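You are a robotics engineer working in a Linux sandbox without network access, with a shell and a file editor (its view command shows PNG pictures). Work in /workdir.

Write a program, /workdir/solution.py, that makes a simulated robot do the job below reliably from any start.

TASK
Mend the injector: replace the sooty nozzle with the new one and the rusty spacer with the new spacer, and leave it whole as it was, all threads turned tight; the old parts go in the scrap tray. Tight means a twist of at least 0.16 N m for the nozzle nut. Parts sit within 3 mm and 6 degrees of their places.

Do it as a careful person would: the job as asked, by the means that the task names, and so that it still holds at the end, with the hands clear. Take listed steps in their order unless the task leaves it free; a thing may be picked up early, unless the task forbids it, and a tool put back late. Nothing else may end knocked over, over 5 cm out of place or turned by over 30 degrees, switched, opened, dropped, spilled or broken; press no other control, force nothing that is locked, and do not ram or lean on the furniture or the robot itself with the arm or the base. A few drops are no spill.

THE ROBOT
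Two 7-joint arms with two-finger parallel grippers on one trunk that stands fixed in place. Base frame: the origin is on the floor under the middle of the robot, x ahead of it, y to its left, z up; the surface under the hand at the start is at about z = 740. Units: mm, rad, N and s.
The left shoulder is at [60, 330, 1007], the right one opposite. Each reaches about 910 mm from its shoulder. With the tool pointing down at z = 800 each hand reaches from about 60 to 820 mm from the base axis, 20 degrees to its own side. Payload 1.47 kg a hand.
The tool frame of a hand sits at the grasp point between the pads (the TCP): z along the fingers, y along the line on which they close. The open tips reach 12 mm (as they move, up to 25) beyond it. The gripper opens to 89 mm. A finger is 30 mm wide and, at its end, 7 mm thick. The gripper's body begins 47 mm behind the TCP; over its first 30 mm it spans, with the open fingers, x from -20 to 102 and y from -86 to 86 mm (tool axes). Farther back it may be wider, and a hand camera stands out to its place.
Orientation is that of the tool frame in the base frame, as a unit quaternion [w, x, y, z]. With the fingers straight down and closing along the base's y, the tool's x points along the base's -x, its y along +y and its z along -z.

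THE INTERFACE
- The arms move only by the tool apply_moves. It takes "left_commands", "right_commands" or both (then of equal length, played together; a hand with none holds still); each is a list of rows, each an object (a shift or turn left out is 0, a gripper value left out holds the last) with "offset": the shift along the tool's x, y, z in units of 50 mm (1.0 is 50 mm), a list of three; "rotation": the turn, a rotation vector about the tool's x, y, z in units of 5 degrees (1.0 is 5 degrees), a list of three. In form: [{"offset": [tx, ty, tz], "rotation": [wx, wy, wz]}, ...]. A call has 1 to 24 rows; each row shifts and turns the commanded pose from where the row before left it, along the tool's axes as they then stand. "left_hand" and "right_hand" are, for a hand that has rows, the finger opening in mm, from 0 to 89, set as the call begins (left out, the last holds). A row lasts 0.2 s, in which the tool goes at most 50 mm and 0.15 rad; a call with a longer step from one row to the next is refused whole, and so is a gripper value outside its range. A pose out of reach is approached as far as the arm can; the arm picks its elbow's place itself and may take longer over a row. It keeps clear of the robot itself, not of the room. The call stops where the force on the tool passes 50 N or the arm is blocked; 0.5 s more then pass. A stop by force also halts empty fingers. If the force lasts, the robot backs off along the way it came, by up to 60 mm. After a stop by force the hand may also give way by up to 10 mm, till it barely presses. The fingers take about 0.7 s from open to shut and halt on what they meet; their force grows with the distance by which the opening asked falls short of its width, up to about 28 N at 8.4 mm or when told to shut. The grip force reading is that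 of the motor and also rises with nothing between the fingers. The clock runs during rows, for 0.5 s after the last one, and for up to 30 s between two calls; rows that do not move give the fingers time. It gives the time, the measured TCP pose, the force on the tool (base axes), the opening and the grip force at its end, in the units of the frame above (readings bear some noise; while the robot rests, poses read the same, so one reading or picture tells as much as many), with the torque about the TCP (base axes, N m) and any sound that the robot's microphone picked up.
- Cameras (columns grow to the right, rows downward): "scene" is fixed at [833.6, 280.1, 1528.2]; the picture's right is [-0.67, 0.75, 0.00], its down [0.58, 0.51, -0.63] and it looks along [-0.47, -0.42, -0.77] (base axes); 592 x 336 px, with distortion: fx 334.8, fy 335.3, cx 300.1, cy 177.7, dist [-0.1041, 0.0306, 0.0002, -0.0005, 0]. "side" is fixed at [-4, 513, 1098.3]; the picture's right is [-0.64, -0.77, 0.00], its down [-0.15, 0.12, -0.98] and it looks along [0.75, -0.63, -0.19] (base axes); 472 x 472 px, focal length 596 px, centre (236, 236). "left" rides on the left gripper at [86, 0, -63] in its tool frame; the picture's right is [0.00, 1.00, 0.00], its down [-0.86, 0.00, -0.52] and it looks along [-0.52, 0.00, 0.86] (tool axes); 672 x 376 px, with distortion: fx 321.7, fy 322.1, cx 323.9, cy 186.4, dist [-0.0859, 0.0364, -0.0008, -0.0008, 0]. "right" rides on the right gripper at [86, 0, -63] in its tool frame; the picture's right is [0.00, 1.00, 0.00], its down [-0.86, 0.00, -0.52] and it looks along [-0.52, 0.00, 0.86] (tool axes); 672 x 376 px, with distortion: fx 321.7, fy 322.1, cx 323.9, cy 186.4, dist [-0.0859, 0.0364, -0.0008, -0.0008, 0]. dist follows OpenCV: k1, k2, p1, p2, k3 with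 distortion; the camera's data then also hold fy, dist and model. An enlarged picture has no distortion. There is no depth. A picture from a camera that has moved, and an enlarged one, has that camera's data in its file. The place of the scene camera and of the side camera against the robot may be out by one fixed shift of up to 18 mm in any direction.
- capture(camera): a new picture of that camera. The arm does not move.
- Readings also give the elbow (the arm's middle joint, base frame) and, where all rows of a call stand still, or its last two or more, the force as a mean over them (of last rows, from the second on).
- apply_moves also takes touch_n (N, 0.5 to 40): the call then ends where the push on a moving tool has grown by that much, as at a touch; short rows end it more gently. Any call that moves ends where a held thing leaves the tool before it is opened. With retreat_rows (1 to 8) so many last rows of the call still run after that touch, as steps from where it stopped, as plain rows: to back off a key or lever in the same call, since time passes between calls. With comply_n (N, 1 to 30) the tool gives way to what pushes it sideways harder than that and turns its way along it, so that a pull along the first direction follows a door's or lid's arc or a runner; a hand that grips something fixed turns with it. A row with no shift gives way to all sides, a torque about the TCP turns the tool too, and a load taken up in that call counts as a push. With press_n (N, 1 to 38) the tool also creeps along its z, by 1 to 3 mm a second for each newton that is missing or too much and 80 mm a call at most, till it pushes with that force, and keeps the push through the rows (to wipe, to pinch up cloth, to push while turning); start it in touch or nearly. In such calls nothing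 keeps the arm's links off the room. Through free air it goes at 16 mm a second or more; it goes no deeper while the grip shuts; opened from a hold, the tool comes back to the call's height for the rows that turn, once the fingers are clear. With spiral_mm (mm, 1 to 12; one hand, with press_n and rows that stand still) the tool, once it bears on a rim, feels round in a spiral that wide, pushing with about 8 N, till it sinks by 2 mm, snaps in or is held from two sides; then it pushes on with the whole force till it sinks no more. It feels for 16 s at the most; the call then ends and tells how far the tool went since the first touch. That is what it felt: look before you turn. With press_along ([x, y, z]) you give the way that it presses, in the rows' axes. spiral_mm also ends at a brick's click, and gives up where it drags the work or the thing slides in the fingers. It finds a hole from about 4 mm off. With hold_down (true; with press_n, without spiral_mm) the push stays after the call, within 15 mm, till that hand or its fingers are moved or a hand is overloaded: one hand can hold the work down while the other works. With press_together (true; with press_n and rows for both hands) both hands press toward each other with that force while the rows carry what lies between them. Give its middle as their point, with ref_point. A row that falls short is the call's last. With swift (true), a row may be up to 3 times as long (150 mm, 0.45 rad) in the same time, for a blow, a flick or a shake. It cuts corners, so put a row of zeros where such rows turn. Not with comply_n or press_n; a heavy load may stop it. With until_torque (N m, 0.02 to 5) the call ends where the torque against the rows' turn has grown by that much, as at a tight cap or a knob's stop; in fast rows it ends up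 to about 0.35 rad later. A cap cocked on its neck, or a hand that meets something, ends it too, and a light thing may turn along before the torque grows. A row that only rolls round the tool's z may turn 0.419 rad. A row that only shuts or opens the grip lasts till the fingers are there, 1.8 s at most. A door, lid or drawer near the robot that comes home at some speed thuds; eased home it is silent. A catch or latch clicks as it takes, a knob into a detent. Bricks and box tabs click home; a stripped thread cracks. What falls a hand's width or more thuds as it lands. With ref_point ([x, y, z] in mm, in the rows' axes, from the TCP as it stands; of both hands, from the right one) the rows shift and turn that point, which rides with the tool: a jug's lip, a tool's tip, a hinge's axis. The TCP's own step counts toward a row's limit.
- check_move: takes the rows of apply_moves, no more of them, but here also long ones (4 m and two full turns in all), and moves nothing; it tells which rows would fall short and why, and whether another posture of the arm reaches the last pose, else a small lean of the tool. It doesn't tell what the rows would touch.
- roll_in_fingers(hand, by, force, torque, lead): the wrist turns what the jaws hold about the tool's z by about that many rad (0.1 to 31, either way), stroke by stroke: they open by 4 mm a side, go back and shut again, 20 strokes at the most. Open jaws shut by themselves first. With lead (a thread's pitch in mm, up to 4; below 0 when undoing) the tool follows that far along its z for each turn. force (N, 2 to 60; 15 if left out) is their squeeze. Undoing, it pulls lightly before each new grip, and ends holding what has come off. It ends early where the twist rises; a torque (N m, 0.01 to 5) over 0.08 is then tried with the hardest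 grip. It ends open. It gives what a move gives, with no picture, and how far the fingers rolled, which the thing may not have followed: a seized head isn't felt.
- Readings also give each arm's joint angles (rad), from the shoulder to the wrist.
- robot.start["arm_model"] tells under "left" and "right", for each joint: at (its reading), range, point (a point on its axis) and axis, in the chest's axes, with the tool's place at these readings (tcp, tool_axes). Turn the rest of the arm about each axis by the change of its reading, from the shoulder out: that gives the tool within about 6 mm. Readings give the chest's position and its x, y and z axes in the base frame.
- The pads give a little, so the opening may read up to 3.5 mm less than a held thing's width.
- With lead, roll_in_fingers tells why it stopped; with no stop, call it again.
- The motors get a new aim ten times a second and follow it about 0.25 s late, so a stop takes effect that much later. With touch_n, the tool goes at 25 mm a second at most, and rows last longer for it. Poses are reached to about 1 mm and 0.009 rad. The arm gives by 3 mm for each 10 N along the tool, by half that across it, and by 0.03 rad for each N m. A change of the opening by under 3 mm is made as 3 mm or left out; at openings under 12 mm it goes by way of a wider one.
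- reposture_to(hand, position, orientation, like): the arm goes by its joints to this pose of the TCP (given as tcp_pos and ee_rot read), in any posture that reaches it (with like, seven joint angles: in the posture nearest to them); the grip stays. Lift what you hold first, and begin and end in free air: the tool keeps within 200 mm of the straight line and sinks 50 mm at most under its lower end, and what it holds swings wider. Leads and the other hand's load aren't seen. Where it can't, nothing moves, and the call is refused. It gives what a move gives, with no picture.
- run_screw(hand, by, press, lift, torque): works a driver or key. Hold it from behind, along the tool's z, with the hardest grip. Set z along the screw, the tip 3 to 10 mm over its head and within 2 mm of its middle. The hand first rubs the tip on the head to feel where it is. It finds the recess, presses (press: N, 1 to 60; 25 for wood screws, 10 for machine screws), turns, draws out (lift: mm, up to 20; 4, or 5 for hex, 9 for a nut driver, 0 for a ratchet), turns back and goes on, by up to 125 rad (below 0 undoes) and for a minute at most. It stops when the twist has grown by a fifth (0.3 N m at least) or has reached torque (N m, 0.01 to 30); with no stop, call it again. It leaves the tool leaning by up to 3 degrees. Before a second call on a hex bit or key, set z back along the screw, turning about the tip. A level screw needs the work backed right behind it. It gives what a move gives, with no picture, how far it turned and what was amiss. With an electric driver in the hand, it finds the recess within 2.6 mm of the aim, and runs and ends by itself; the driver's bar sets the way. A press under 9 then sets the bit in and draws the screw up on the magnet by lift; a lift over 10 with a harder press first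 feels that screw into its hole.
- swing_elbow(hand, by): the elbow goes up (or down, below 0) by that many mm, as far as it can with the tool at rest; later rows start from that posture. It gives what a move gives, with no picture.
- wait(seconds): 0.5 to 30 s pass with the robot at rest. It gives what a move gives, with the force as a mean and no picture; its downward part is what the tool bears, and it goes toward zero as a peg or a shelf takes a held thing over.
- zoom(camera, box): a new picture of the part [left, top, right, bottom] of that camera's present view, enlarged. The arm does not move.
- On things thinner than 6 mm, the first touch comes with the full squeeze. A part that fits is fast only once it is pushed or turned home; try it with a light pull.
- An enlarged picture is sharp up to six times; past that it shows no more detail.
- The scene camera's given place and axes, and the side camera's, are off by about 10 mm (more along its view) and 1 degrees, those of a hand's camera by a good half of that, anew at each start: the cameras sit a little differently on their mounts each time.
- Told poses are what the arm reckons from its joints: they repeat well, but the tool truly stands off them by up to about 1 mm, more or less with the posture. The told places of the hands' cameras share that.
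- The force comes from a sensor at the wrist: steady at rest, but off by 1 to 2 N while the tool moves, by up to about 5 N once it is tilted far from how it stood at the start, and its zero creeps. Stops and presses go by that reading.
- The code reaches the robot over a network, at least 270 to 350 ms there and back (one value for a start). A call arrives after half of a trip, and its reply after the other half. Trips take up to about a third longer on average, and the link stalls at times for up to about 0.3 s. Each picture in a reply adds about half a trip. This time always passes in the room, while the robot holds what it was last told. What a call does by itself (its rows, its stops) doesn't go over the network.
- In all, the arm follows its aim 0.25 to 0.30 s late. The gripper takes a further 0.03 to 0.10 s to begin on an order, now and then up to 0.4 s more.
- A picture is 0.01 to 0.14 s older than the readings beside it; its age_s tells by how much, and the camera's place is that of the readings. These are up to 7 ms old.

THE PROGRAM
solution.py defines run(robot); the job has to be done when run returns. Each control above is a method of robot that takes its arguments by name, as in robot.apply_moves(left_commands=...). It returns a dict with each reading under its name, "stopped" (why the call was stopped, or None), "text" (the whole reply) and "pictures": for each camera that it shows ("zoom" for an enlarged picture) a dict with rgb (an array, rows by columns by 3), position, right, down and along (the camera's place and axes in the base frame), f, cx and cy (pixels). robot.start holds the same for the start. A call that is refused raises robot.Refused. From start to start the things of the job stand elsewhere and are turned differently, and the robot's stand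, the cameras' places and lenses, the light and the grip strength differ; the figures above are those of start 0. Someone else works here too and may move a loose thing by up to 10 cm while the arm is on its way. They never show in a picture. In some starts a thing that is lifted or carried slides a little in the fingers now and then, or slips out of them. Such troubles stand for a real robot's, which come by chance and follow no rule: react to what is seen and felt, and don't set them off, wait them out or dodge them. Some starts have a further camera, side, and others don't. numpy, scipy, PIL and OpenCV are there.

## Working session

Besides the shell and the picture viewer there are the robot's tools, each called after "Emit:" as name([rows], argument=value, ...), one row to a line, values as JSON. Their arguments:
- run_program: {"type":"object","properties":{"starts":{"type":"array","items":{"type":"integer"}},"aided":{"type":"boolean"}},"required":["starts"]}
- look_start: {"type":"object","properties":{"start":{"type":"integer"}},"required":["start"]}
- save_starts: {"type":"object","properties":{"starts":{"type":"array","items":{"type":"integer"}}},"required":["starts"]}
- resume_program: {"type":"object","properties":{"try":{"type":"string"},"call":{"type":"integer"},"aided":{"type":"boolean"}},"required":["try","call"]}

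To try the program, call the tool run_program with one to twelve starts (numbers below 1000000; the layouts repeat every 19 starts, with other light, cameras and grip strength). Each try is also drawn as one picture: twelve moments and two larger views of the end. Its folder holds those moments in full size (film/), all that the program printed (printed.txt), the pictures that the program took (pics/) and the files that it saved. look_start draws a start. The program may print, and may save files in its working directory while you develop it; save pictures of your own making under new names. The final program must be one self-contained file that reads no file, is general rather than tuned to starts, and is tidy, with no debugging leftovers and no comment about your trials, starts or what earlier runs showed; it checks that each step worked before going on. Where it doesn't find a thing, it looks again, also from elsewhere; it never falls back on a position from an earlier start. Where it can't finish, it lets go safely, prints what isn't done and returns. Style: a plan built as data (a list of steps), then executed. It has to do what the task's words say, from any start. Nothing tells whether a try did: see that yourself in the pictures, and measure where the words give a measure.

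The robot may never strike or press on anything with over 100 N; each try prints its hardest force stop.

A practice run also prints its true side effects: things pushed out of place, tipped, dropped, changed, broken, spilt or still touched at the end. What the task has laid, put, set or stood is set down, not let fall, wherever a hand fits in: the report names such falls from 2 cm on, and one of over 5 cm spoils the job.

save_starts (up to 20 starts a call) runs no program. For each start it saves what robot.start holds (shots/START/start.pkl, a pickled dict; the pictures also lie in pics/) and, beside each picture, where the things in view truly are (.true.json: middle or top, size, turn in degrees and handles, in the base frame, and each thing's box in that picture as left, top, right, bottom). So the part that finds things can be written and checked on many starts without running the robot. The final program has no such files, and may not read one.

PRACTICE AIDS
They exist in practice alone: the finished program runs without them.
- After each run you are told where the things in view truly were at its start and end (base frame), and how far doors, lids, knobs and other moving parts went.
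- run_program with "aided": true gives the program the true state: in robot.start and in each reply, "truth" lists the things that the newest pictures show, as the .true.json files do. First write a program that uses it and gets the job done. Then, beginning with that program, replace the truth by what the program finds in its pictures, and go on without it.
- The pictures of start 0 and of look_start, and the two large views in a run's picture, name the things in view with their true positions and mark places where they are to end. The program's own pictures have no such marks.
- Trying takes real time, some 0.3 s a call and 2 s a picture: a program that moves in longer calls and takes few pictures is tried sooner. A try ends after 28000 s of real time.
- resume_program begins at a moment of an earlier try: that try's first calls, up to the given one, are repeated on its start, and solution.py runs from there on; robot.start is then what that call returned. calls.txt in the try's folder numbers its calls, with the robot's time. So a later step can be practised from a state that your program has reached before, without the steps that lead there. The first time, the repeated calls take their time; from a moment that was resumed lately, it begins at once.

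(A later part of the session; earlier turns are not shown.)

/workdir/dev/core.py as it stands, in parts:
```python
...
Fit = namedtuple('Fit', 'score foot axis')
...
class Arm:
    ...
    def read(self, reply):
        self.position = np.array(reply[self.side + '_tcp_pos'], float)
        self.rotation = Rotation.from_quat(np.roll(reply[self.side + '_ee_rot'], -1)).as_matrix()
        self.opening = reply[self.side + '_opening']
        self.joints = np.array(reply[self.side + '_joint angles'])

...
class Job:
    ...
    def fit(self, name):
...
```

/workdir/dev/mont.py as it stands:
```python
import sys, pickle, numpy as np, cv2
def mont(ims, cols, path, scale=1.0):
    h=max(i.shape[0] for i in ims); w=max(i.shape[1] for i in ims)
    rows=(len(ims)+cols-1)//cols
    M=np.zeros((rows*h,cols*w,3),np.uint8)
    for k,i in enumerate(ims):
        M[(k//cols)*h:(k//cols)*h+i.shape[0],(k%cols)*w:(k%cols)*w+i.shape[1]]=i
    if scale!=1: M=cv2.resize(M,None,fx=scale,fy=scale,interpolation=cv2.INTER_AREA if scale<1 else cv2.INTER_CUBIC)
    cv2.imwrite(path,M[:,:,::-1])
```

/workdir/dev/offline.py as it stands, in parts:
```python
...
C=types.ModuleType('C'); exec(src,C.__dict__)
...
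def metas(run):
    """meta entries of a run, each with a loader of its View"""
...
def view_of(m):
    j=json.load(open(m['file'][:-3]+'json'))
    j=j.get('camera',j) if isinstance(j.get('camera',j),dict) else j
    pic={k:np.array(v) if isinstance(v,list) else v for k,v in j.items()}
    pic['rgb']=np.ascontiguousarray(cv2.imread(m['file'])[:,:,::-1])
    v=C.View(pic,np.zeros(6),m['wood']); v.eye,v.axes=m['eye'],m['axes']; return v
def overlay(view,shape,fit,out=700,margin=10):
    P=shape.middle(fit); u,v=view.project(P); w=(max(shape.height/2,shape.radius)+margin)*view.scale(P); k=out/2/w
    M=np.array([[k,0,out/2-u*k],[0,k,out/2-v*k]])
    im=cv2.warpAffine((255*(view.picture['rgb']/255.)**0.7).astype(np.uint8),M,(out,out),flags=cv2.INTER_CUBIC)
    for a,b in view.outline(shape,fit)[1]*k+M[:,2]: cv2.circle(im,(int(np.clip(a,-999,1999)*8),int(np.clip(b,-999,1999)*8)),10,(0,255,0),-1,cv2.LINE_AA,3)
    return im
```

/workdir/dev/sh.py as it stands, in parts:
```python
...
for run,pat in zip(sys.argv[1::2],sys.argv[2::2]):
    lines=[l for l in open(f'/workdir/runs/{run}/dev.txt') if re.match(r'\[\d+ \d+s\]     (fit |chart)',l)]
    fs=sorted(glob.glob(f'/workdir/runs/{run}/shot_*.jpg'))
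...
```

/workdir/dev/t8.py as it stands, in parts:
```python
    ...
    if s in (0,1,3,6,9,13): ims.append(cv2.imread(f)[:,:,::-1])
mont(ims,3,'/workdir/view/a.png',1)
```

```bash
cd /workdir; awk '/STEP the nut taken off/,/STEP the sooty/' runs/015_start0/dev.txt | cut -c1-250 | grep -v "repos\|colour" | head -90
```

```text
[90 146s] STEP the nut taken off
[94 154s]          l apply {'left_hand': 60} [299.7, 360.1, 1130.2] F [-0.2, -0.2, 0.1] o 59.9 elb 310.1 []
[98 162s]          l apply {} [475.5, -29.7, 949.8] F [-0.3, -0.1, -0.4] o 59.9 elb 245.1 []
[99 162s]    free Fit(score=np.float64(0.558007856430008), foot=array([475.82, -29.37, 824.63]), axis=array([ 0.01, -0.01,  1.  ])) snug Fit(score=np.float64(0.6331230938627511), foot=array([475.67, -29.08, 823.3 ]), axis=array([0., 0., 1.]))
[99 162s]     fit on injector: nut 0.63 [475.67 -29.08 848.8 ] [0. 0. 1.] TRUE [475.0, -30.0, 849.0] 0
[100 164s]          l apply {} [475.7, -28.9, 970.2] F [-0.6, 0.0, -0.3] o 59.9 elb 248.0 []
[101 166s]          l apply {} [475.6, -29.0, 1002.3] F [-0.3, -0.2, -0.5] o 59.9 elb 250.0 []
[103 168s]          l apply {'left_hand': np.float64(48.8)} [475.8, -29.1, 1002.3] F [-0.2, -0.1, -0.2] o 48.9 elb 250.0 []
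[104 173s]          l apply {'touch_n': 4} [475.3, -29.0, 884.4] F [-0.2, 0.0, -0.1] o 48.9 elb 235.0 []
[105 175s]          l apply {'touch_n': 4} [475.7, -29.1, 864.4] F [-0.2, -0.7, -0.3] o 48.9 elb 229.8 []
[106 251s]          l roll_ {'by': -31, 'lead': -1.5, 'force': 40} [475.8, -29.9, 869.7] F [-0.5, -0.5, -0.1] o 52.4 elb 167.9 ['fingers rolled: -15.9', 'strokes: 7']
[107 315s]          l roll_ {'by': -31, 'lead': -1.5, 'force': 40} [475.4, -28.7, 872.8] F [-0.5, -0.6, -0.2] o 51.6 elb 170.9 ['fingers rolled: -12.566', 'strokes: 5']
[108 360s]          l roll_ {'by': -31, 'lead': -1.5, 'force': 40} [475.9, -28.7, 878.7] F [-0.3, -0.3, -2.3] o 34.8 elb 174.2 ['fingers rolled: -7.33', 'strokes: 5', 'stopped: it has come off its thread and is still held']
[109 362s]          l apply {'touch_n': 10} [476.0, -28.4, 899.4] F [-0.4, -0.7, -2.0] o 34.8 elb 178.1 []
[110 362s]     fit in hand 0.48 [477.62 -28.2  879.38] [-0.  0.  1.] 
[110 362s]    in hand: moved [-1.4   1.41 -4.31] axis [ 0.01 -0.01 -1.  ] score 0.48
[110 362s]    spot [555.22  99.83 740.6 ] 0.8 0.0
[110 362s]    carry nut [475.9  -28.7   -3.33   0.  ] [556.39 100.39   0.8    0.  ] [218. 218. 218. 212. 182. 146. 135. 135.  99.  64.  56.  56.  56.  56.]
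[111 366s]          l apply {'touch_n': 10} [476.4, -28.4, 958.8] F [-0.3, -0.5, -2.1] o 34.8 elb 183.2 []
[112 372s]          l apply {'touch_n': 10} [497.6, 7.0, 928.5] F [-0.2, -1.1, -2.3] o 34.8 elb 200.2 []
[113 379s]          l apply {'touch_n': 10} [521.7, 43.8, 845.4] F [-0.3, -0.5, -2.2] o 34.3 elb 197.0 []
[114 385s]          l apply {'touch_n': 10} [543.8, 81.0, 796.3] F [-0.8, -0.8, -2.5] o 34.3 elb 211.2 []
[115 388s]          l apply {'touch_n': 10} [556.2, 100.6, 797.4] F [-0.5, -0.3, -0.1] o 34.0 elb 229.1 []
[116 389s]          l apply {'touch_n': 4} [556.1, 100.3, 797.4] F [-0.2, -0.7, 0.0] o 34.0 elb 229.1 ["stopped in row 1 (left hand): the force on the tool changed by as much as was asked; the commanded pose now lies on the row's line, as far along a
[116 389s]    set down nut expected [556.39 100.39 784.76] got [556.1 100.3 797.4] True
[117 392s]          l wait {'seconds': 2} [556.1, 100.3, 797.4] F [-0.5, -0.9, -0.2] o 34.0 elb 229.1 []
[118 394s]          l apply {} [555.8, 99.8, 817.1] F [-0.3, -0.7, -2.0] o 34.0 elb 234.1 []
[119 397s]          l apply {} [556.0, 100.1, 1001.6] F [0.1, -0.5, -2.2] o 34.0 elb 266.9 []
[120 397s]     fit in hand 0.20 [557.49  96.97 981.86] [-0.22  0.65  0.72] 
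[120 397s]    in hand: moved [21.2  -1.62 -5.68] axis [-0.69 -0.01 -0.72] score 0.20
[120 397s]    spot [531.22 171.83 740.6 ] 0.8 0.0
[120 397s]    carry nut [556.1 100.3   0.8  -0. ] [532.32 172.51   0.8    0.  ] [262. 226. 190. 154.]
[121 399s]          l apply {'touch_n': 10} [556.0, 99.8, 1001.3] F [0.0, -0.6, -2.2] o 34.0 elb 266.9 []
[122 405s]          l apply {'touch_n': 10} [532.1, 172.9, 887.6] F [0.0, -0.7, -1.8] o 34.0 elb 284.2 []
[123 410s]          l apply {'touch_n': 4} [532.1, 171.8, 797.4] F [-0.4, -0.5, -1.9] o 34.0 elb 257.1 ["stopped in row 19 (left hand): the force on the tool changed by as much as was asked; the commanded pose now lies on the row's line, as far along
[123 410s]    set down nut expected [532.32 172.51 784.76] got [532.1 171.8 797.4] True
[124 413s]          l wait {'seconds': 2} [532.2, 171.7, 797.2] F [0.0, -0.6, -1.1] o 34.0 elb 257.1 []
[125 415s]          l apply {} [531.6, 172.1, 817.5] F [-0.1, -0.7, -2.2] o 34.0 elb 262.9 []
[126 418s]          l apply {} [531.9, 172.4, 1002.3] F [0.5, 0.1, -2.9] o 34.0 elb 301.0 []
[127 418s]     fit in hand 0.23 [535.59 166.59 981.28] [-0.25  0.54  0.8 ] 
[127 418s]    in hand: moved [22.15 -2.11 -2.37] axis [-0.6  -0.01 -0.8 ] score 0.23
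[127 418s]    spot [483.22 195.83 740.6 ] 0.8 0.0
[127 418s]    carry nut [532.1  171.8    0.79   0.  ] [484.31 196.53   0.8    0.  ] [262. 226. 190.]
[128 419s]          l apply {'touch_n': 10} [532.0, 172.4, 1001.9] F [-0.7, -0.4, -2.3] o 34.0 elb 301.0 []
[129 424s]          l apply {'touch_n': 10} [484.1, 197.0, 929.6] F [-0.1, -0.7, -2.0] o 34.0 elb 320.9 []
[130 430s]          l apply {'touch_n': 4} [484.0, 197.3, 815.1] F [-0.4, -0.4, -2.2] o 34.0 elb 288.0 []
[131 432s]          l apply {'touch_n': 4} [484.3, 197.2, 797.3] F [-0.2, -0.4, -2.1] o 34.0 elb 282.0 ["stopped in row 4 (left hand): the force on the tool changed by as much as was asked; the commanded pose now lies on the row's line, as far along 
[131 432s]    set down nut expected [484.31 196.53 784.76] got [484.3 197.2 797.3] True
[132 434s]          l wait {'seconds': 2} [484.4, 197.1, 797.1] F [-0.1, -0.3, -1.2] o 34.0 elb 282.0 []
[133 436s]          l apply {} [484.1, 197.0, 816.8] F [-0.7, -0.3, -2.1] o 34.0 elb 289.0 []
[134 439s]          l apply {} [483.7, 196.8, 1001.5] F [-0.3, -0.5, -2.4] o 34.0 elb 329.9 []
[135 439s]     fit in hand 0.26 [485.93 194.24 978.36] [-0.25  0.54  0.8 ] 
[135 439s]    in hand: moved [18.73 -2.17 -0.32] axis [-0.6  -0.01 -0.8 ] score 0.26
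[135 439s]    spot [483.22  75.83 740.6 ] -2.3 0.0
[135 439s]    carry nut [484.3 197.2   0.8  -0. ] [481.97  75.45  -2.3    0.  ] [262. 226. 190. 154. 118. 105. 105. 105.  87.  77.  56.]
[136 441s]          l apply {'touch_n': 10} [483.8, 196.9, 1001.9] F [-0.4, -0.5, -2.1] o 34.0 elb 329.9 []
[137 448s]          l apply {'touch_n': 10} [483.1, 152.3, 863.5] F [-0.3, -0.7, -2.4] o 33.5 elb 294.1 []
[138 454s]          l apply {'touch_n': 10} [482.0, 106.0, 833.3] F [-0.3, -0.5, -1.9] o 33.5 elb 265.1 []
[139 458s]          l apply {'touch_n': 10} [484.0, 84.2, 800.0] F [-0.3, -0.7, -0.7] o 33.5 elb 235.8 ["stopped in row 13 (left hand): the force on the tool changed by as much as was asked; the commanded pose now lies on the row's line, as far along
[140 460s]          l wait {'seconds': 2} [484.0, 84.2, 800.0] F [-0.3, -1.1, -0.8] o 33.5 elb 235.8 []
[141 462s]          l apply {} [483.6, 84.5, 820.1] F [-0.3, -0.4, -2.2] o 33.5 elb 243.9 []
[142 465s]          l apply {} [484.2, 85.0, 1001.7] F [0.0, -0.1, -2.6] o 33.5 elb 294.1 []
[143 465s]     fit in hand 0.29 [485.39  78.87 982.16] [-0.05 -0.62  0.78] 
[143 465s]    in hand: moved [ 9.87  0.13 -4.31] axis [-0.62 -0.01 -0.78] score 0.29
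[143 465s]    spot [483.22  75.83 740.6 ] -2.3 0.0
[143 465s]    carry nut [484.    84.2   -2.05  -0.  ] [481.97  75.45  -2.3    0.  ] [262. 226.]
[144 467s]          l apply {'touch_n': 10} [484.5, 84.9, 1001.9] F [-0.2, -0.5, -2.3] o 33.5 elb 294.1 []
[145 470s]          l apply {'touch_n': 10} [482.0, 76.5, 965.8] F [-0.5, -0.6, -2.2] o 33.5 elb 285.0 []
[146 473s]          l apply {'touch_n': 4} [482.6, 75.9, 897.4] F [-0.1, -0.9, -0.3] o 0.0 elb 269.1 ['heard: thud', 'stopped in row 15 (left hand): the held thing left the tool; the commanded pose is now the measured one']
[147 476s]          l wait {'seconds': 2} [482.5, 75.9, 897.4] F [-0.3, -0.8, -0.2] o 0.0 elb 269.1 []
[148 478s]          l apply {} [482.3, 76.0, 917.1] F [-0.3, -0.4, -0.3] o 0.0 elb 274.9 []
[149 480s]          l apply {} [482.2, 76.1, 1002.0] F [-0.4, -0.6, -0.4] o 0.0 elb 290.0 []
[150 481s]          l apply {'left_hand': 60} [482.2, 75.9, 1001.8] F [-0.4, -0.7, -0.3] o 59.9 elb 290.1 []
[152 486s]          l apply {} [475.3, -29.1, 950.1] F [-0.3, -1.0, -0.5] o 59.9 elb 244.1 []
[153 486s]    free Fit(score=np.float64(0.22443115880821551), foot=array([475.46, -28.97, 828.88]), axis=array([0.  , 0.01, 1.  ])) snug Fit(score=np.float64(0.21933846716054387), foot=array([475.86, -28.85, 829.47]), axis=array([0., 0., 1.]))
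[153 486s]     fit on injector: nut 0.22 [475.5  -28.81 854.38] [0.   0.01 1.  ] TRUE [465.0, 169.0, 765.0] 180
[154 489s]          l apply {} [475.6, -29.6, 970.0] F [-0.3, -0.9, -0.4] o 59.9 elb 246.9 []
[155 490s]          l apply {} [475.4, -29.6, 1002.0] F [-0.5, -0.8, -0.6] o 59.9 elb 248.8 []
[157 495s]          l apply {} [475.2, -28.9, 949.6] F [-0.2, -1.2, -0.3] o 59.9 elb 247.0 []
[158 495s]    free Fit(score=np.float64(0.20388543080106775), foot=array([475.9 , -29.19, 829.15]), axis=array([-0.,  0.,  1.])) snug Fit(score=np.float64(0.20072606086998487), foot=array([475.63, -29.12, 829.46]), axis=array([0., 0., 1.]))
[158 495s]     fit on injector: nut 0.20 [475.87 -29.11 854.65] [-0.  0.  1.] TRUE [465.0, 169.0, 765.0] 180
[159 497s]          l apply {} [475.6, -29.2, 969.5] F [-0.4, -0.7, -0.5] o 59.9 elb 249.0 []
[160 498s]          l apply {} [475.6, -29.2, 1001.6] F [-0.1, -0.3, -0.6] o 59.9 elb 251.8 []
[162 505s]          l apply {} [476.1, -29.6, 950.2] F [-0.4, -0.5, -0.4] o 59.9 elb 243.0 []
[163 505s]    free Fit(score=np.float64(0.2059193133165561), foot=array([476.42, -29.64, 828.01]), axis=array([-0.02,  0.  ,  1.  ])) snug Fit(score=np.float64(0.20031105761680199), foot=array([475.63, -29.11, 828.51]), axis=array([0., 0., 1.]))
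[163 505s]     fit on injector: nut 0.21 [476.02 -29.55 853.51] [-0.02  0.    1.  ] TRUE [465.0, 169.0, 765.0] 180
[164 508s]          l apply {} [475.5, -29.0, 970.5] F [-0.3, -0.8, -0.5] o 59.9 elb 245.9 []
[165 509s]          l apply {} [475.7, -29.0, 1001.9] F [-0.5, -0.9, -0.6] o 59.9 elb 249.1 []
[169 515s]          r apply {'right_hand': 60} [440.1, -297.9, 1129.8] F [0.3, 0.3, 0.1] o 59.9 elb -326.1 []
[173 520s]     fit nut 0.11 [467.77  52.42 758.  ] [ 1. -0.  0.] TRUE [465.0, 169.0, 765.0] 180
```

```bash
cd /workdir; awk '/STEP the nut taken off/,/STEP the sooty/' runs/015_start9/dev.txt | cut -c1-250 | grep -v "repos\|colour" | head -50
```

```text
[99 165s] STEP the nut taken off
[103 173s]          l apply {'left_hand': 60} [299.8, 360.0, 1129.9] F [0.8, 0.6, -0.7] o 59.8 elb 311.0 []
[107 181s]          l apply {} [375.0, -30.8, 950.9] F [0.6, 0.6, -0.5] o 59.8 elb 281.0 []
[108 181s]    free Fit(score=np.float64(0.6547160666851496), foot=array([375.17, -31.07, 823.36]), axis=array([0., 0., 1.])) snug Fit(score=np.float64(0.6346997502432211), foot=array([374.92, -30.78, 822.78]), axis=array([0., 0., 1.]))
[108 181s]     fit on injector: nut 0.63 [374.92 -30.78 848.28] [0. 0. 1.] TRUE [375.0, -30.0, 849.0] 0
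[109 184s]          l apply {} [375.1, -30.8, 971.3] F [0.3, 0.7, -0.7] o 59.8 elb 285.1 []
[110 185s]          l apply {} [375.3, -31.0, 1002.5] F [0.4, 0.5, -0.3] o 59.8 elb 288.9 []
[112 187s]          l apply {'left_hand': np.float64(48.8)} [375.3, -31.0, 1002.2] F [0.5, 0.3, -0.5] o 49.0 elb 288.0 []
[113 193s]          l apply {'touch_n': 4} [374.9, -31.0, 884.9] F [0.5, 0.4, -0.3] o 49.0 elb 265.0 []
[114 195s]          l apply {'touch_n': 4} [374.9, -30.7, 865.5] F [0.4, 0.6, -0.4] o 49.0 elb 256.1 []
[115 270s]          l roll_ {'by': -31, 'lead': -1.5, 'force': 40} [375.2, -29.3, 868.7] F [0.5, 0.6, -0.9] o 52.4 elb 258.9 ['fingers rolled: -15.376', 'strokes: 7']
[116 334s]          l roll_ {'by': -31, 'lead': -1.5, 'force': 40} [376.1, -29.9, 872.1] F [0.7, 0.6, -0.1] o 51.7 elb 261.8 ['fingers rolled: -12.392', 'strokes: 5']
[117 408s]          l roll_ {'by': -31, 'lead': -1.5, 'force': 40} [375.1, -29.4, 875.0] F [1.0, 0.6, -0.1] o 51.7 elb 275.0 ['fingers rolled: -5.271', 'strokes: 7']
[118 481s]          l roll_ {'by': -31, 'lead': -1.5, 'force': 40} [375.7, -29.7, 879.3] F [1.0, 0.6, 0.2] o 53.7 elb 268.0 ['fingers rolled: -16.755', 'strokes: 6']
[119 546s]          l roll_ {'by': -31, 'lead': -1.5, 'force': 40} [374.8, -29.1, 881.4] F [0.5, 0.6, 0.3] o 52.7 elb 274.0 ['fingers rolled: -6.615', 'strokes: 6']
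[120 549s]          l wait {'seconds': 2} [374.8, -29.1, 881.5] F [0.8, 0.6, 0.2] o 52.7 elb 274.0 []
[121 551s]          l apply {} [374.8, -29.2, 901.3] F [0.4, 0.8, 0.0] o 52.7 elb 277.9 []
[122 553s]          l apply {} [374.5, -29.2, 1002.8] F [0.3, 0.6, -0.1] o 52.7 elb 291.1 []
[123 555s]          l apply {'left_hand': 60} [374.4, -29.2, 1002.9] F [0.4, 0.5, 0.1] o 59.5 elb 291.1 []
[125 558s]          l apply {} [375.4, -30.6, 950.3] F [0.8, 0.5, 0.1] o 59.5 elb 284.2 []
[126 558s]    free Fit(score=np.float64(0.6447405255304957), foot=array([374.6 , -30.83, 829.15]), axis=array([0.01, 0.  , 1.  ])) snug Fit(score=np.float64(0.635729159860274), foot=array([374.95, -30.76, 829.23]), axis=array([0., 0., 1.]))
[126 558s]     fit on injector: nut 0.64 [374.95 -30.76 854.73] [0. 0. 1.] TRUE [375.0, -30.0, 855.0] 0
[127 561s]          l apply {} [375.3, -30.8, 970.4] F [0.5, 0.8, -0.3] o 59.5 elb 285.9 []
[128 562s]          l apply {} [374.9, -31.0, 1002.7] F [0.8, 0.5, -0.7] o 59.5 elb 288.9 []
[130 565s]          l apply {'left_hand': np.float64(48.8)} [374.8, -31.1, 1002.3] F [0.8, 0.5, -0.6] o 49.0 elb 288.9 []
[131 571s]          l apply {'touch_n': 4} [375.2, -30.9, 885.0] F [0.3, 0.3, -0.3] o 49.0 elb 273.0 []
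[132 572s]          l apply {'touch_n': 4} [375.4, -30.7, 870.1] F [0.8, 0.8, -0.2] o 49.0 elb 270.0 []
[133 597s]          l roll_ {'by': -31, 'lead': -1.5, 'force': 40} [374.5, -29.6, 875.7] F [0.3, 0.8, -1.8] o 34.3 elb 265.1 ['fingers rolled: -5.76', 'strokes: 3', 'stopped: it has come off its thread and is still held']
[134 599s]          l apply {'touch_n': 10} [374.3, -29.7, 896.5] F [0.5, 1.3, -2.2] o 34.3 elb 271.2 []
[135 599s]     fit in hand 0.56 [374.23 -30.74 879.9 ] [ 0. -0.  1.] 
[135 599s]    in hand: moved [ 0.22 -0.56 -4.3 ] axis [ 0.  0. -1.] score 0.56
[135 599s]    spot [454.53  97.05 739.6 ] 0 0.0
[135 599s]    carry nut [374.5  -29.6   -2.62   0.  ] [453.86  96.97   0.     0.  ] [213. 213. 208. 172. 136. 106.  70.  53.  53.]
[136 604s]          l apply {'touch_n': 10} [374.3, -30.2, 954.1] F [0.3, 0.8, -2.1] o 34.3 elb 282.9 []
[137 610s]          l apply {'touch_n': 10} [408.3, 25.7, 882.8] F [0.6, 0.5, -2.5] o 34.3 elb 282.9 []
[138 617s]          l apply {'touch_n': 10} [443.9, 82.5, 794.0] F [0.6, 0.8, -2.0] o 34.3 elb 277.0 []
[139 619s]          l apply {'touch_n': 10} [453.0, 96.6, 793.3] F [0.8, 1.0, -2.0] o 34.3 elb 283.1 []
[140 620s]          l apply {'touch_n': 4} [453.2, 96.9, 791.5] F [0.4, 1.2, -2.1] o 34.3 elb 282.1 []
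[141 623s]          l apply {'touch_n': 3} [452.9, 97.1, 781.6] F [0.4, 0.8, -1.6] o 34.3 elb 280.1 ["stopped in row 8 (left hand): the force on the tool changed by as much as was asked; the commanded pose now lies on the row's line, as far along as 
[141 623s]    set down nut expected [453.86  96.97 780.34] got [452.9  97.1 781.6] True
[142 624s]          l apply {'left_hand': np.float64(48.8)} [453.1, 97.0, 781.9] F [0.6, 0.9, -0.2] o 49.3 elb 280.1 []
[143 626s]          l apply {} [453.4, 96.9, 802.5] F [0.7, 0.6, -0.3] o 49.3 elb 284.1 []
[144 629s]          l apply {} [452.0, 97.5, 1002.8] F [0.2, 0.5, -0.3] o 49.3 elb 309.1 []
[148 635s]          r apply {'right_hand': 60} [440.2, -300.7, 1129.8] F [-0.4, -0.3, -0.4] o 59.8 elb -323.2 []
[152 640s]     fit nut 0.74 [451.45  95.68 765.1 ] [0. 0. 1.] TRUE [453.0, 97.0, 765.0] 0
[152 640s] STEP the sooty nozzle scrapped
```

```bash
cd /workdir/dev; cat > ov.py <<'EOF'
# usage: ov.py size run n,n,n [run n,n ...] : enlarged overlays of the fits at those calls (best per call)
from offline import *
from mont import mont
size=int(sys.argv[1]); ims=[]
for run,ns in zip(sys.argv[2::2],sys.argv[3::2]):
    ms=metas(run); log=open(f'/workdir/runs/{run}/dev.txt').read()
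    for n in ns.split(','):
        n,_,k=n.partition(':'); n=int(n)
        m=max((m for m in ms if m['n']==n),key=lambda m:m['fit'][0]); fit=C.Fit(*m['fit'])
        k=k or ('U' if 'nut' in m['tag'] else 'S' if 'spacer' in m['tag'] else 'N' if 'nozzle' in m['tag'] else 'U')
        im=overlay(view_of(m),dict(U=C.NUT,S=C.SPACER,N=C.NOZZLE)[k],fit,size,30)
        cv2.putText(im,'%d %s %.2f'%(n,m['tag'],fit.score),(3,20),0,0.6,(255,255,0),2); ims.append(im)
mont(ims,min(len(ims),1900//size),'/workdir/view/a.png',1)
EOF
python ov.py 460 015_start0 110,120,127,135,143 015_start9 135
```

```text
(no output)
```

View /workdir/view/a.png

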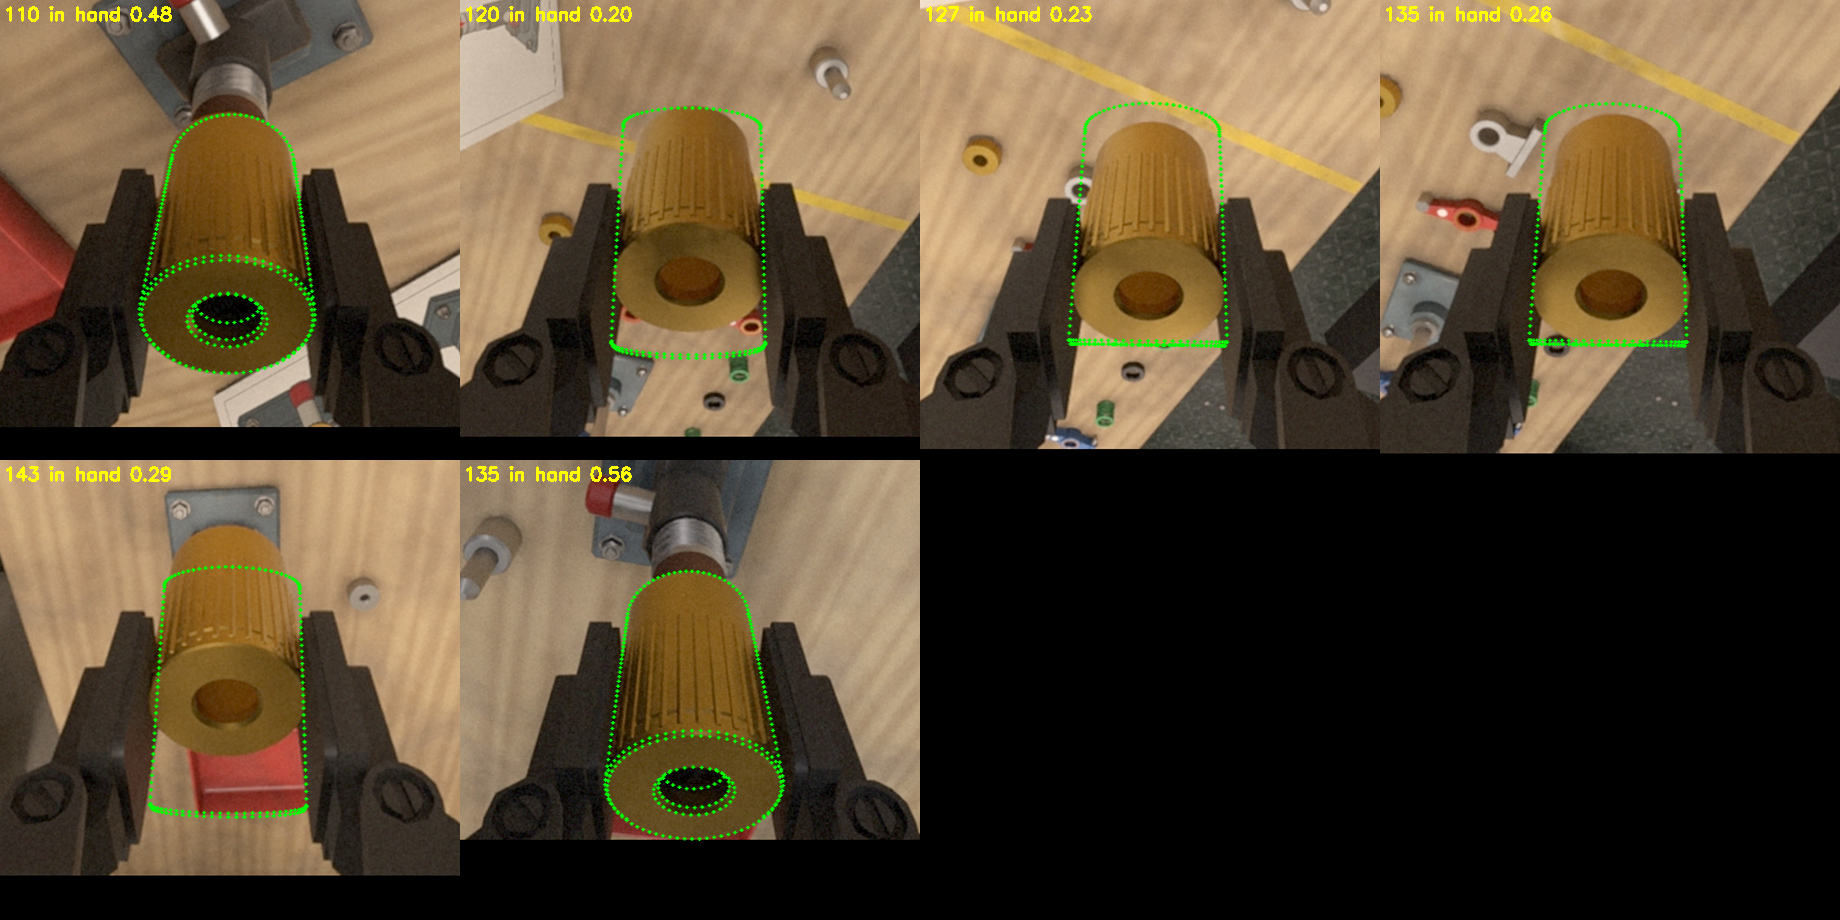

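```bash
cd /workdir; awk '/STEP the nut put on/,/STEP the nut tight/' runs/015_start0/dev.txt | grep -v "repos\|colour\|apply {}\|_hand\|free Fit" | cut -c1-200 | head -120
```

```text
[301 764s] STEP the nut put on
[307 772s]     fit nut 0.76 [465.42 170.42 766.1 ] [ 0.  0. -1.] TRUE [465.0, 169.0, 765.0] 180
[307 772s]    grip nut [460.18 176.4  779.49] twist -1.40 lean -0.52 room 41
[311 784s]          r apply {'touch_n': 5} [460.6, 175.1, 884.1] F [0.3, 0.3, 0.4] o 49.1 elb -126.0 []
[312 786s]          r apply {'touch_n': 5} [461.5, 175.0, 859.8] F [0.6, 0.4, 0.6] o 49.1 elb -125.0 []
[313 786s]     fit nut 0.47 [464.6  171.32 766.1 ] [0. 0. 1.] TRUE [465.0, 169.0, 765.0] 180
[315 791s]          r apply {'touch_n': 4} [460.7, 176.2, 787.6] F [0.2, 0.4, 0.8] o 49.1 elb -118.9 []
[316 793s]          r apply {'touch_n': 3} [460.7, 175.6, 778.7] F [0.5, 0.6, 0.4] o 49.1 elb -118.1 []
[318 795s]     fit in hand 0.62 [466.45 169.87 764.78] [ 0.01 -0.01  1.  ] 
[318 795s]    in hand: moved [-1.16  0.42  2.19] axis [-0.51 -0.   -0.86] score 0.62
[318 795s]    spot [507.22 123.83 740.6 ] -1.6 -0.52
[318 795s]    carry nut [459.36 177.29  -1.4   -0.52] [502.38 127.92  -1.6   -0.52] [52. 52. 52.]
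[319 797s]          r apply {'touch_n': 10} [460.1, 175.8, 790.6] F [0.5, 0.6, -1.7] o 33.5 elb -119.8 []
[320 801s]          r apply {'touch_n': 10} [504.0, 126.2, 791.2] F [0.1, 0.5, -1.7] o 33.5 elb -161.1 []
[321 802s]          r apply {'touch_n': 4} [503.8, 126.4, 789.1] F [0.3, 0.3, -1.3] o 33.5 elb -160.0 []
[322 805s]          r apply {'touch_n': 3} [503.8, 126.6, 779.0] F [0.3, 0.6, 0.7] o 33.5 elb -158.1 ["stopped in row 9 (right hand): the force on the tool changed by as much as was asked; the command
[322 805s]    set down nut expected [502.38 127.92 780.14] got [503.8 126.6 779. ] True
[329 817s]     fit nut 0.75 [510.01 122.68 766.1 ] [ 0.  0. -1.] TRUE [510.0, 120.0, 765.0] 180
[329 817s]    grip nut [505.41 129.16 779.49] twist -1.40 lean -0.52 room 65
[333 829s]          r apply {'touch_n': 5} [506.8, 127.6, 884.2] F [0.3, 0.3, 0.2] o 48.3 elb -145.0 []
[334 831s]          r apply {'touch_n': 5} [506.4, 128.3, 860.1] F [0.4, 0.8, 0.8] o 48.3 elb -143.0 []
[335 831s]     fit nut 0.74 [510.31 121.63 764.21] [ 0.   -0.01 -1.  ] TRUE [510.0, 120.0, 765.0] 180
[337 836s]          r apply {'touch_n': 4} [506.2, 127.0, 785.3] F [0.6, 0.2, 0.7] o 48.3 elb -134.9 []
[338 838s]          r apply {'touch_n': 3} [506.4, 127.0, 776.8] F [0.5, 0.7, 0.2] o 48.3 elb -134.0 []
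[340 840s]     fit in hand 0.65 [510.37 121.93 765.01] [ 0.02 -0.03 -1.  ] 
[340 840s]    in hand: moved [ 0.34  0.22 -1.1 ] axis [ 0.47 -0.    0.88] score 0.65
[340 840s]    spot [507.22 123.83 740.6 ] 0.8 0.96
[340 840s]    carry nut [505.72 128.11  -1.4   -0.52] [496.05 124.3    0.8    0.96] [50. 52. 54. 55. 54. 52. 49. 45. 40.]
[341 843s]          r apply {'touch_n': 10} [506.1, 126.5, 789.3] F [0.5, 0.1, -1.6] o 34.8 elb -136.1 []
[342 848s]          r apply {'touch_n': 10} [501.7, 124.5, 794.6] F [0.1, 0.2, -1.3] o 34.8 elb -228.0 []
[343 854s]          r apply {'touch_n': 10} [497.6, 122.8, 781.2] F [0.5, 0.6, -0.7] o 34.8 elb -62.0 []
[344 856s]          r apply {'touch_n': 10} [496.5, 123.6, 778.2] F [0.5, 0.6, -0.9] o 34.8 elb -53.0 []
[345 857s]          r apply {'touch_n': 4} [496.7, 123.4, 776.1] F [0.3, 0.4, -1.1] o 34.8 elb -52.0 []
[346 859s]          r apply {'touch_n': 3} [496.9, 123.7, 766.8] F [0.2, 0.1, 0.4] o 34.8 elb -50.0 ["stopped in row 9 (right hand): the force on the tool changed by as much as was asked; the commande
[346 859s]    set down nut expected [496.05 124.3  766.6 ] got [496.9 123.7 766.8] True
[353 872s]     fit nut 0.67 [508.35 122.55 758.  ] [ 1.   -0.02  0.  ] TRUE [508.0, 121.0, 758.0] 90
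[353 872s]    grip nut [508.85 122.54 774.  ] twist 0.81 lean 0.00 room 24
[356 882s]          r apply {'touch_n': 5} [508.7, 122.7, 882.3] F [0.5, 0.4, 0.6] o 48.3 elb -174.0 []
[357 886s]          r apply {'touch_n': 5} [508.9, 122.5, 802.2] F [0.1, 0.5, 0.4] o 48.3 elb -161.1 []
[358 886s]     fit nut 0.72 [506.79 122.98 756.33] [ 1.   -0.01  0.  ] TRUE [508.0, 121.0, 758.0] 90
[360 889s]          r apply {'touch_n': 4} [506.9, 122.5, 778.8] F [0.4, 0.0, 0.4] o 48.3 elb -156.9 []
[361 891s]          r apply {'touch_n': 3} [507.2, 122.7, 771.1] F [0.7, 0.4, 0.3] o 48.3 elb -155.2 []
[362 893s]    spot [507.22 123.83 740.6 ] -1.6 -0.52
[362 893s]    carry nut [507.29 122.98   0.81   0.  ] [506.98 124.29  -1.6    0.  ] [45. 45. 45. 45. 45. 45. 45. 45. 45.]
[363 895s]          r apply {'touch_n': 10} [507.3, 122.6, 784.1] F [1.0, 0.0, -1.3] o 34.3 elb -157.8 []
[364 900s]          r apply {'touch_n': 10} [507.4, 122.1, 783.8] F [0.7, 0.3, -1.4] o 34.3 elb -178.0 []
[365 902s]          r apply {'touch_n': 10} [510.2, 126.6, 798.9] F [-3.7, -2.2, 15.3] o 0.0 elb -184.1 ["stopped in row 7 (right hand): the force on the tool changed by as much as was asked; the comm
[366 905s]          r wait {'seconds': 2} [509.1, 127.1, 798.6] F [-2.6, -1.1, 13.7] o 0.0 elb -183.0 []
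[368 910s]          r wait {'seconds': 2} [509.6, 123.9, 806.8] F [0.5, 0.3, 0.4] o 0.0 elb -186.1 []
[373 917s]     fit nut 0.65 [513.25 126.27 758.  ] [-0.22 -0.98  0.  ] TRUE [512.0, 124.0, 757.0] 90
[373 917s]    grip nut [511.4  118.03 771.89] twist 2.58 lean -0.52 room -17
[373 917s]    grip nut [513.14 125.79 774.  ] twist -0.56 lean 0.00 room 64
[376 926s]          r apply {'touch_n': 5} [513.2, 125.5, 882.7] F [0.5, 0.2, 0.5] o 49.1 elb -174.0 []
[377 930s]          r apply {'touch_n': 5} [513.4, 125.6, 802.5] F [0.5, 0.1, 0.5] o 48.9 elb -159.1 []
[378 930s]     fit nut 0.57 [512.22 126.86 758.  ] [0.22 0.97 0.  ] TRUE [512.0, 124.0, 757.0] 90
[380 934s]          r apply {'touch_n': 4} [512.0, 127.2, 780.4] F [0.8, 0.3, 0.5] o 49.1 elb -154.9 []
[381 936s]          r apply {'touch_n': 3} [512.1, 127.5, 772.2] F [0.6, 0.5, 0.5] o 49.1 elb -153.0 []
[382 937s]    spot [507.22 123.83 740.6 ] -1.6 -0.52
[382 937s]    carry nut [512.34 127.35  -0.56   0.  ] [506.64 124.19  -1.6    0.  ] [44. 44. 44. 44.]
[383 939s]          r apply {'touch_n': 10} [512.1, 127.3, 783.3] F [0.7, 0.4, -1.4] o 33.5 elb -154.7 []
[384 944s]          r apply {'touch_n': 10} [506.4, 123.7, 783.8] F [0.3, 0.4, -1.4] o 33.5 elb -176.9 []
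[385 946s]          r apply {'touch_n': 4} [506.8, 123.9, 781.9] F [0.4, 0.5, -1.4] o 33.5 elb -176.9 []
[386 948s]          r apply {'touch_n': 3} [507.0, 124.4, 773.0] F [0.8, 0.3, -1.6] o 33.5 elb -174.9 ["stopped in row 9 (right hand): the force on the tool changed by as much as was asked; the comman
[386 948s]    set down nut expected [506.64 124.19 772.78] got [507.  124.4 773. ] True
[392 958s]     fit nut 0.75 [509.6  123.57 758.  ] [ 0.72 -0.69  0.  ] TRUE [509.0, 122.0, 757.0] 90
[392 958s]    grip nut [515.69 117.71 771.89] twist 1.55 lean -0.52 room 5
[396 971s]          r apply {'touch_n': 5} [515.7, 117.4, 886.6] F [0.6, 0.3, 0.2] o 48.3 elb -167.9 []
[397 975s]          r apply {'touch_n': 5} [515.3, 117.6, 804.1] F [0.9, 0.6, 0.3] o 48.3 elb -152.9 []
[398 975s]     fit nut 0.63 [507.39 124.39 756.19] [-0.73  0.69 -0.  ] TRUE [509.0, 122.0, 757.0] 90
[400 978s]          r apply {'touch_n': 4} [513.1, 118.8, 780.5] F [0.5, 0.8, 0.5] o 48.3 elb -148.8 []
[401 980s]          r apply {'touch_n': 3} [513.1, 118.8, 772.6] F [0.6, 0.5, 0.3] o 48.3 elb -148.0 []
[403 982s]     fit in hand 0.57 [507.81 124.14 756.43] [-0.73  0.69 -0.01] 
[403 982s]    in hand: moved [ 0.22 -0.11 -0.56] axis [-0.87  0.02  0.5 ] score 0.57
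[403 982s]    spot [507.22 123.83 740.6 ] 0.8 0.96
[403 982s]    carry nut [512.79 119.25   1.56  -0.52] [492.15 123.85   0.8    0.96] [83. 57. 57. 57. 57. 57. 55. 52. 47.]
[404 987s]          r apply {'touch_n': 10} [513.6, 118.9, 825.4] F [0.5, 0.1, -1.7] o 33.5 elb -157.2 []
[405 992s]          r apply {'touch_n': 10} [503.3, 121.5, 800.7] F [0.5, 0.4, -1.3] o 33.5 elb -107.2 []
[406 998s]          r apply {'touch_n': 10} [493.7, 123.2, 788.7] F [0.6, 0.6, -1.2] o 33.5 elb -60.0 []
[407 1000s]          r apply {'touch_n': 10} [492.3, 123.8, 786.0] F [0.7, 0.5, -1.2] o 33.5 elb -54.1 []
[408 1001s]          r apply {'touch_n': 4} [492.3, 123.9, 783.8] F [0.7, 0.8, -1.0] o 33.5 elb -53.0 []
[409 1004s]          r apply {'touch_n': 3} [492.7, 123.7, 773.7] F [0.5, 0.7, 0.9] o 33.5 elb -50.1 ["stopped in row 10 (right hand): the force on the tool changed by as much as was asked; the comman
[409 1004s]    set down nut expected [492.15 123.85 774.4 ] got [492.7 123.7 773.7] True
[416 1015s]     fit nut 0.74 [506.97 125.01 766.1 ] [ 0.  0. -1.] TRUE [506.0, 123.0, 765.0] 180
[416 1015s]    grip nut [502.32 131.47 779.49] twist -1.40 lean -0.52 room 67
[420 1028s]          r apply {'touch_n': 5} [503.1, 129.9, 884.2] F [0.7, 0.4, 0.4] o 48.3 elb -144.1 []
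[421 1029s]          r apply {'touch_n': 5} [503.3, 129.6, 859.0] F [0.9, 0.3, 0.3] o 48.3 elb -142.0 []
[422 1029s]     fit nut 0.49 [506.75 125.12 766.1 ] [ 0.  0. -1.] TRUE [506.0, 123.0, 765.0] 180
[424 1035s]          r apply {'touch_n': 4} [503.2, 129.6, 786.8] F [0.8, 0.3, 0.6] o 48.3 elb -134.1 []
[425 1037s]          r apply {'touch_n': 3} [503.5, 129.8, 779.5] F [0.6, 0.6, 0.1] o 48.3 elb -133.0 []
[427 1038s]     fit in hand 0.66 [507.8  124.47 764.84] [-0.01  0.01 -1.  ] 
[427 1038s]    in hand: moved [-0.57  0.46  1.78] axis [ 0.5  -0.    0.86] score 0.66
[427 1038s]    spot [507.22 123.83 740.6 ] 0.8 0.96
[427 1038s]    carry nut [502.1  131.57  -1.4   -0.52] [493.56 124.41   0.8    0.96] [52. 55. 57. 57. 56. 54. 50. 46. 40.]
[428 1041s]          r apply {'touch_n': 10} [503.4, 130.1, 792.4] F [0.7, 0.9, -1.5] o 34.3 elb -135.1 []
[429 1046s]          r apply {'touch_n': 10} [499.2, 126.6, 797.2] F [0.3, 0.3, -1.5] o 34.3 elb -227.1 []
[430 1052s]          r apply {'touch_n': 10} [494.7, 123.2, 781.7] F [0.1, 0.7, -0.9] o 34.3 elb -63.0 []
[431 1054s]          r apply {'touch_n': 10} [494.4, 122.7, 778.8] F [0.4, 0.9, -1.1] o 34.3 elb -54.0 []
[432 1055s]          r apply {'touch_n': 4} [494.6, 122.8, 776.4] F [0.5, 0.5, -1.2] o 34.3 elb -53.1 []
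[433 1057s]          r apply {'touch_n': 3} [494.5, 122.7, 766.9] F [0.1, 0.6, 0.2] o 34.3 elb -50.1 ["stopped in row 9 (right hand): the force on the tool changed by as much as was asked; the command
[433 1057s]    set down nut expected [493.56 124.41 766.28] got [494.5 122.7 766.9] True
[440 1069s]     fit nut 0.70 [507.91 123.76 758.  ] [1.   0.02 0.  ] TRUE [507.0, 122.0, 758.0] 90
[440 1069s]    grip nut [508.41 123.76 774.  ] twist 0.78 lean 0.00 room 23
[443 1079s]          r apply {'touch_n': 5} [508.6, 124.1, 882.5] F [0.6, 0.5, 0.6] o 48.9 elb -173.8 []
[444 1083s]          r apply {'touch_n': 5} [508.1, 123.9, 802.6] F [0.6, 0.8, 0.4] o 48.9 elb -161.1 []
[445 1083s]     fit nut 0.76 [506.56 123.41 756.38] [1.   0.02 0.01] TRUE [507.0, 122.0, 758.0] 90
[447 1087s]          r apply {'touch_n': 4} [507.6, 123.0, 778.6] F [0.9, 0.4, 0.6] o 48.9 elb -156.0 []
[448 1088s]          r apply {'touch_n': 3} [507.1, 122.9, 771.1] F [0.7, 0.5, 0.5] o 48.9 elb -155.3 []
[449 1090s]    spot [507.22 123.83 740.6 ] -1.6 -0.52
[449 1090s]    carry nut [507.06 123.41   0.78   0.  ] [507.29 124.54  -1.6    0.  ] [44. 44. 44. 44. 44. 44. 44. 44. 44.]
[450 1092s]          r apply {'touch_n': 10} [507.5, 122.9, 784.0] F [0.6, 0.3, -1.3] o 34.0 elb -158.0 []
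[451 1098s]          r apply {'touch_n': 10} [507.5, 123.0, 783.4] F [0.6, 0.6, -1.4] o 34.0 elb -179.0 []
[452 1103s]          r apply {'touch_n': 10} [507.4, 123.3, 783.4] F [0.8, 0.7, -1.7] o 34.0 elb -199.1 []
[453 1104s]          r apply {'touch_n': 10} [507.0, 123.4, 783.6] F [0.3, 0.3, -1.7] o 34.0 elb -199.9 []
[454 1105s]          r apply {'touch_n': 4} [507.2, 123.2, 781.6] F [0.3, 0.6, -1.4] o 34.0 elb -198.9 []
[455 1108s]          r apply {'touch_n': 3} [507.7, 123.1, 771.5] F [0.4, 0.4, -1.2] o 34.0 elb -198.1 ["stopped in row 10 (right hand): the force on the tool changed by as much as was asked; the comm
[455 1108s]    set down nut expected [507.29 124.54 772.85] got [507.7 123.1 771.5] True
[461 1118s]     fit nut 0.72 [506.63 122.14 758.  ] [ 0.72 -0.69  0.  ] TRUE [506.0, 121.0, 758.0] 90
[461 1118s]    grip nut [512.74 116.31 771.89] twist 1.55 lean -0.52 room 8
[465 1130s]          r apply {'touch_n': 5} [512.6, 115.9, 886.3] F [0.7, 0.2, 0.2] o 48.3 elb -169.0 []
[466 1135s]          r apply {'touch_n': 5} [513.1, 116.0, 804.2] F [1.2, 0.4, 0.2] o 48.3 elb -153.2 []
```

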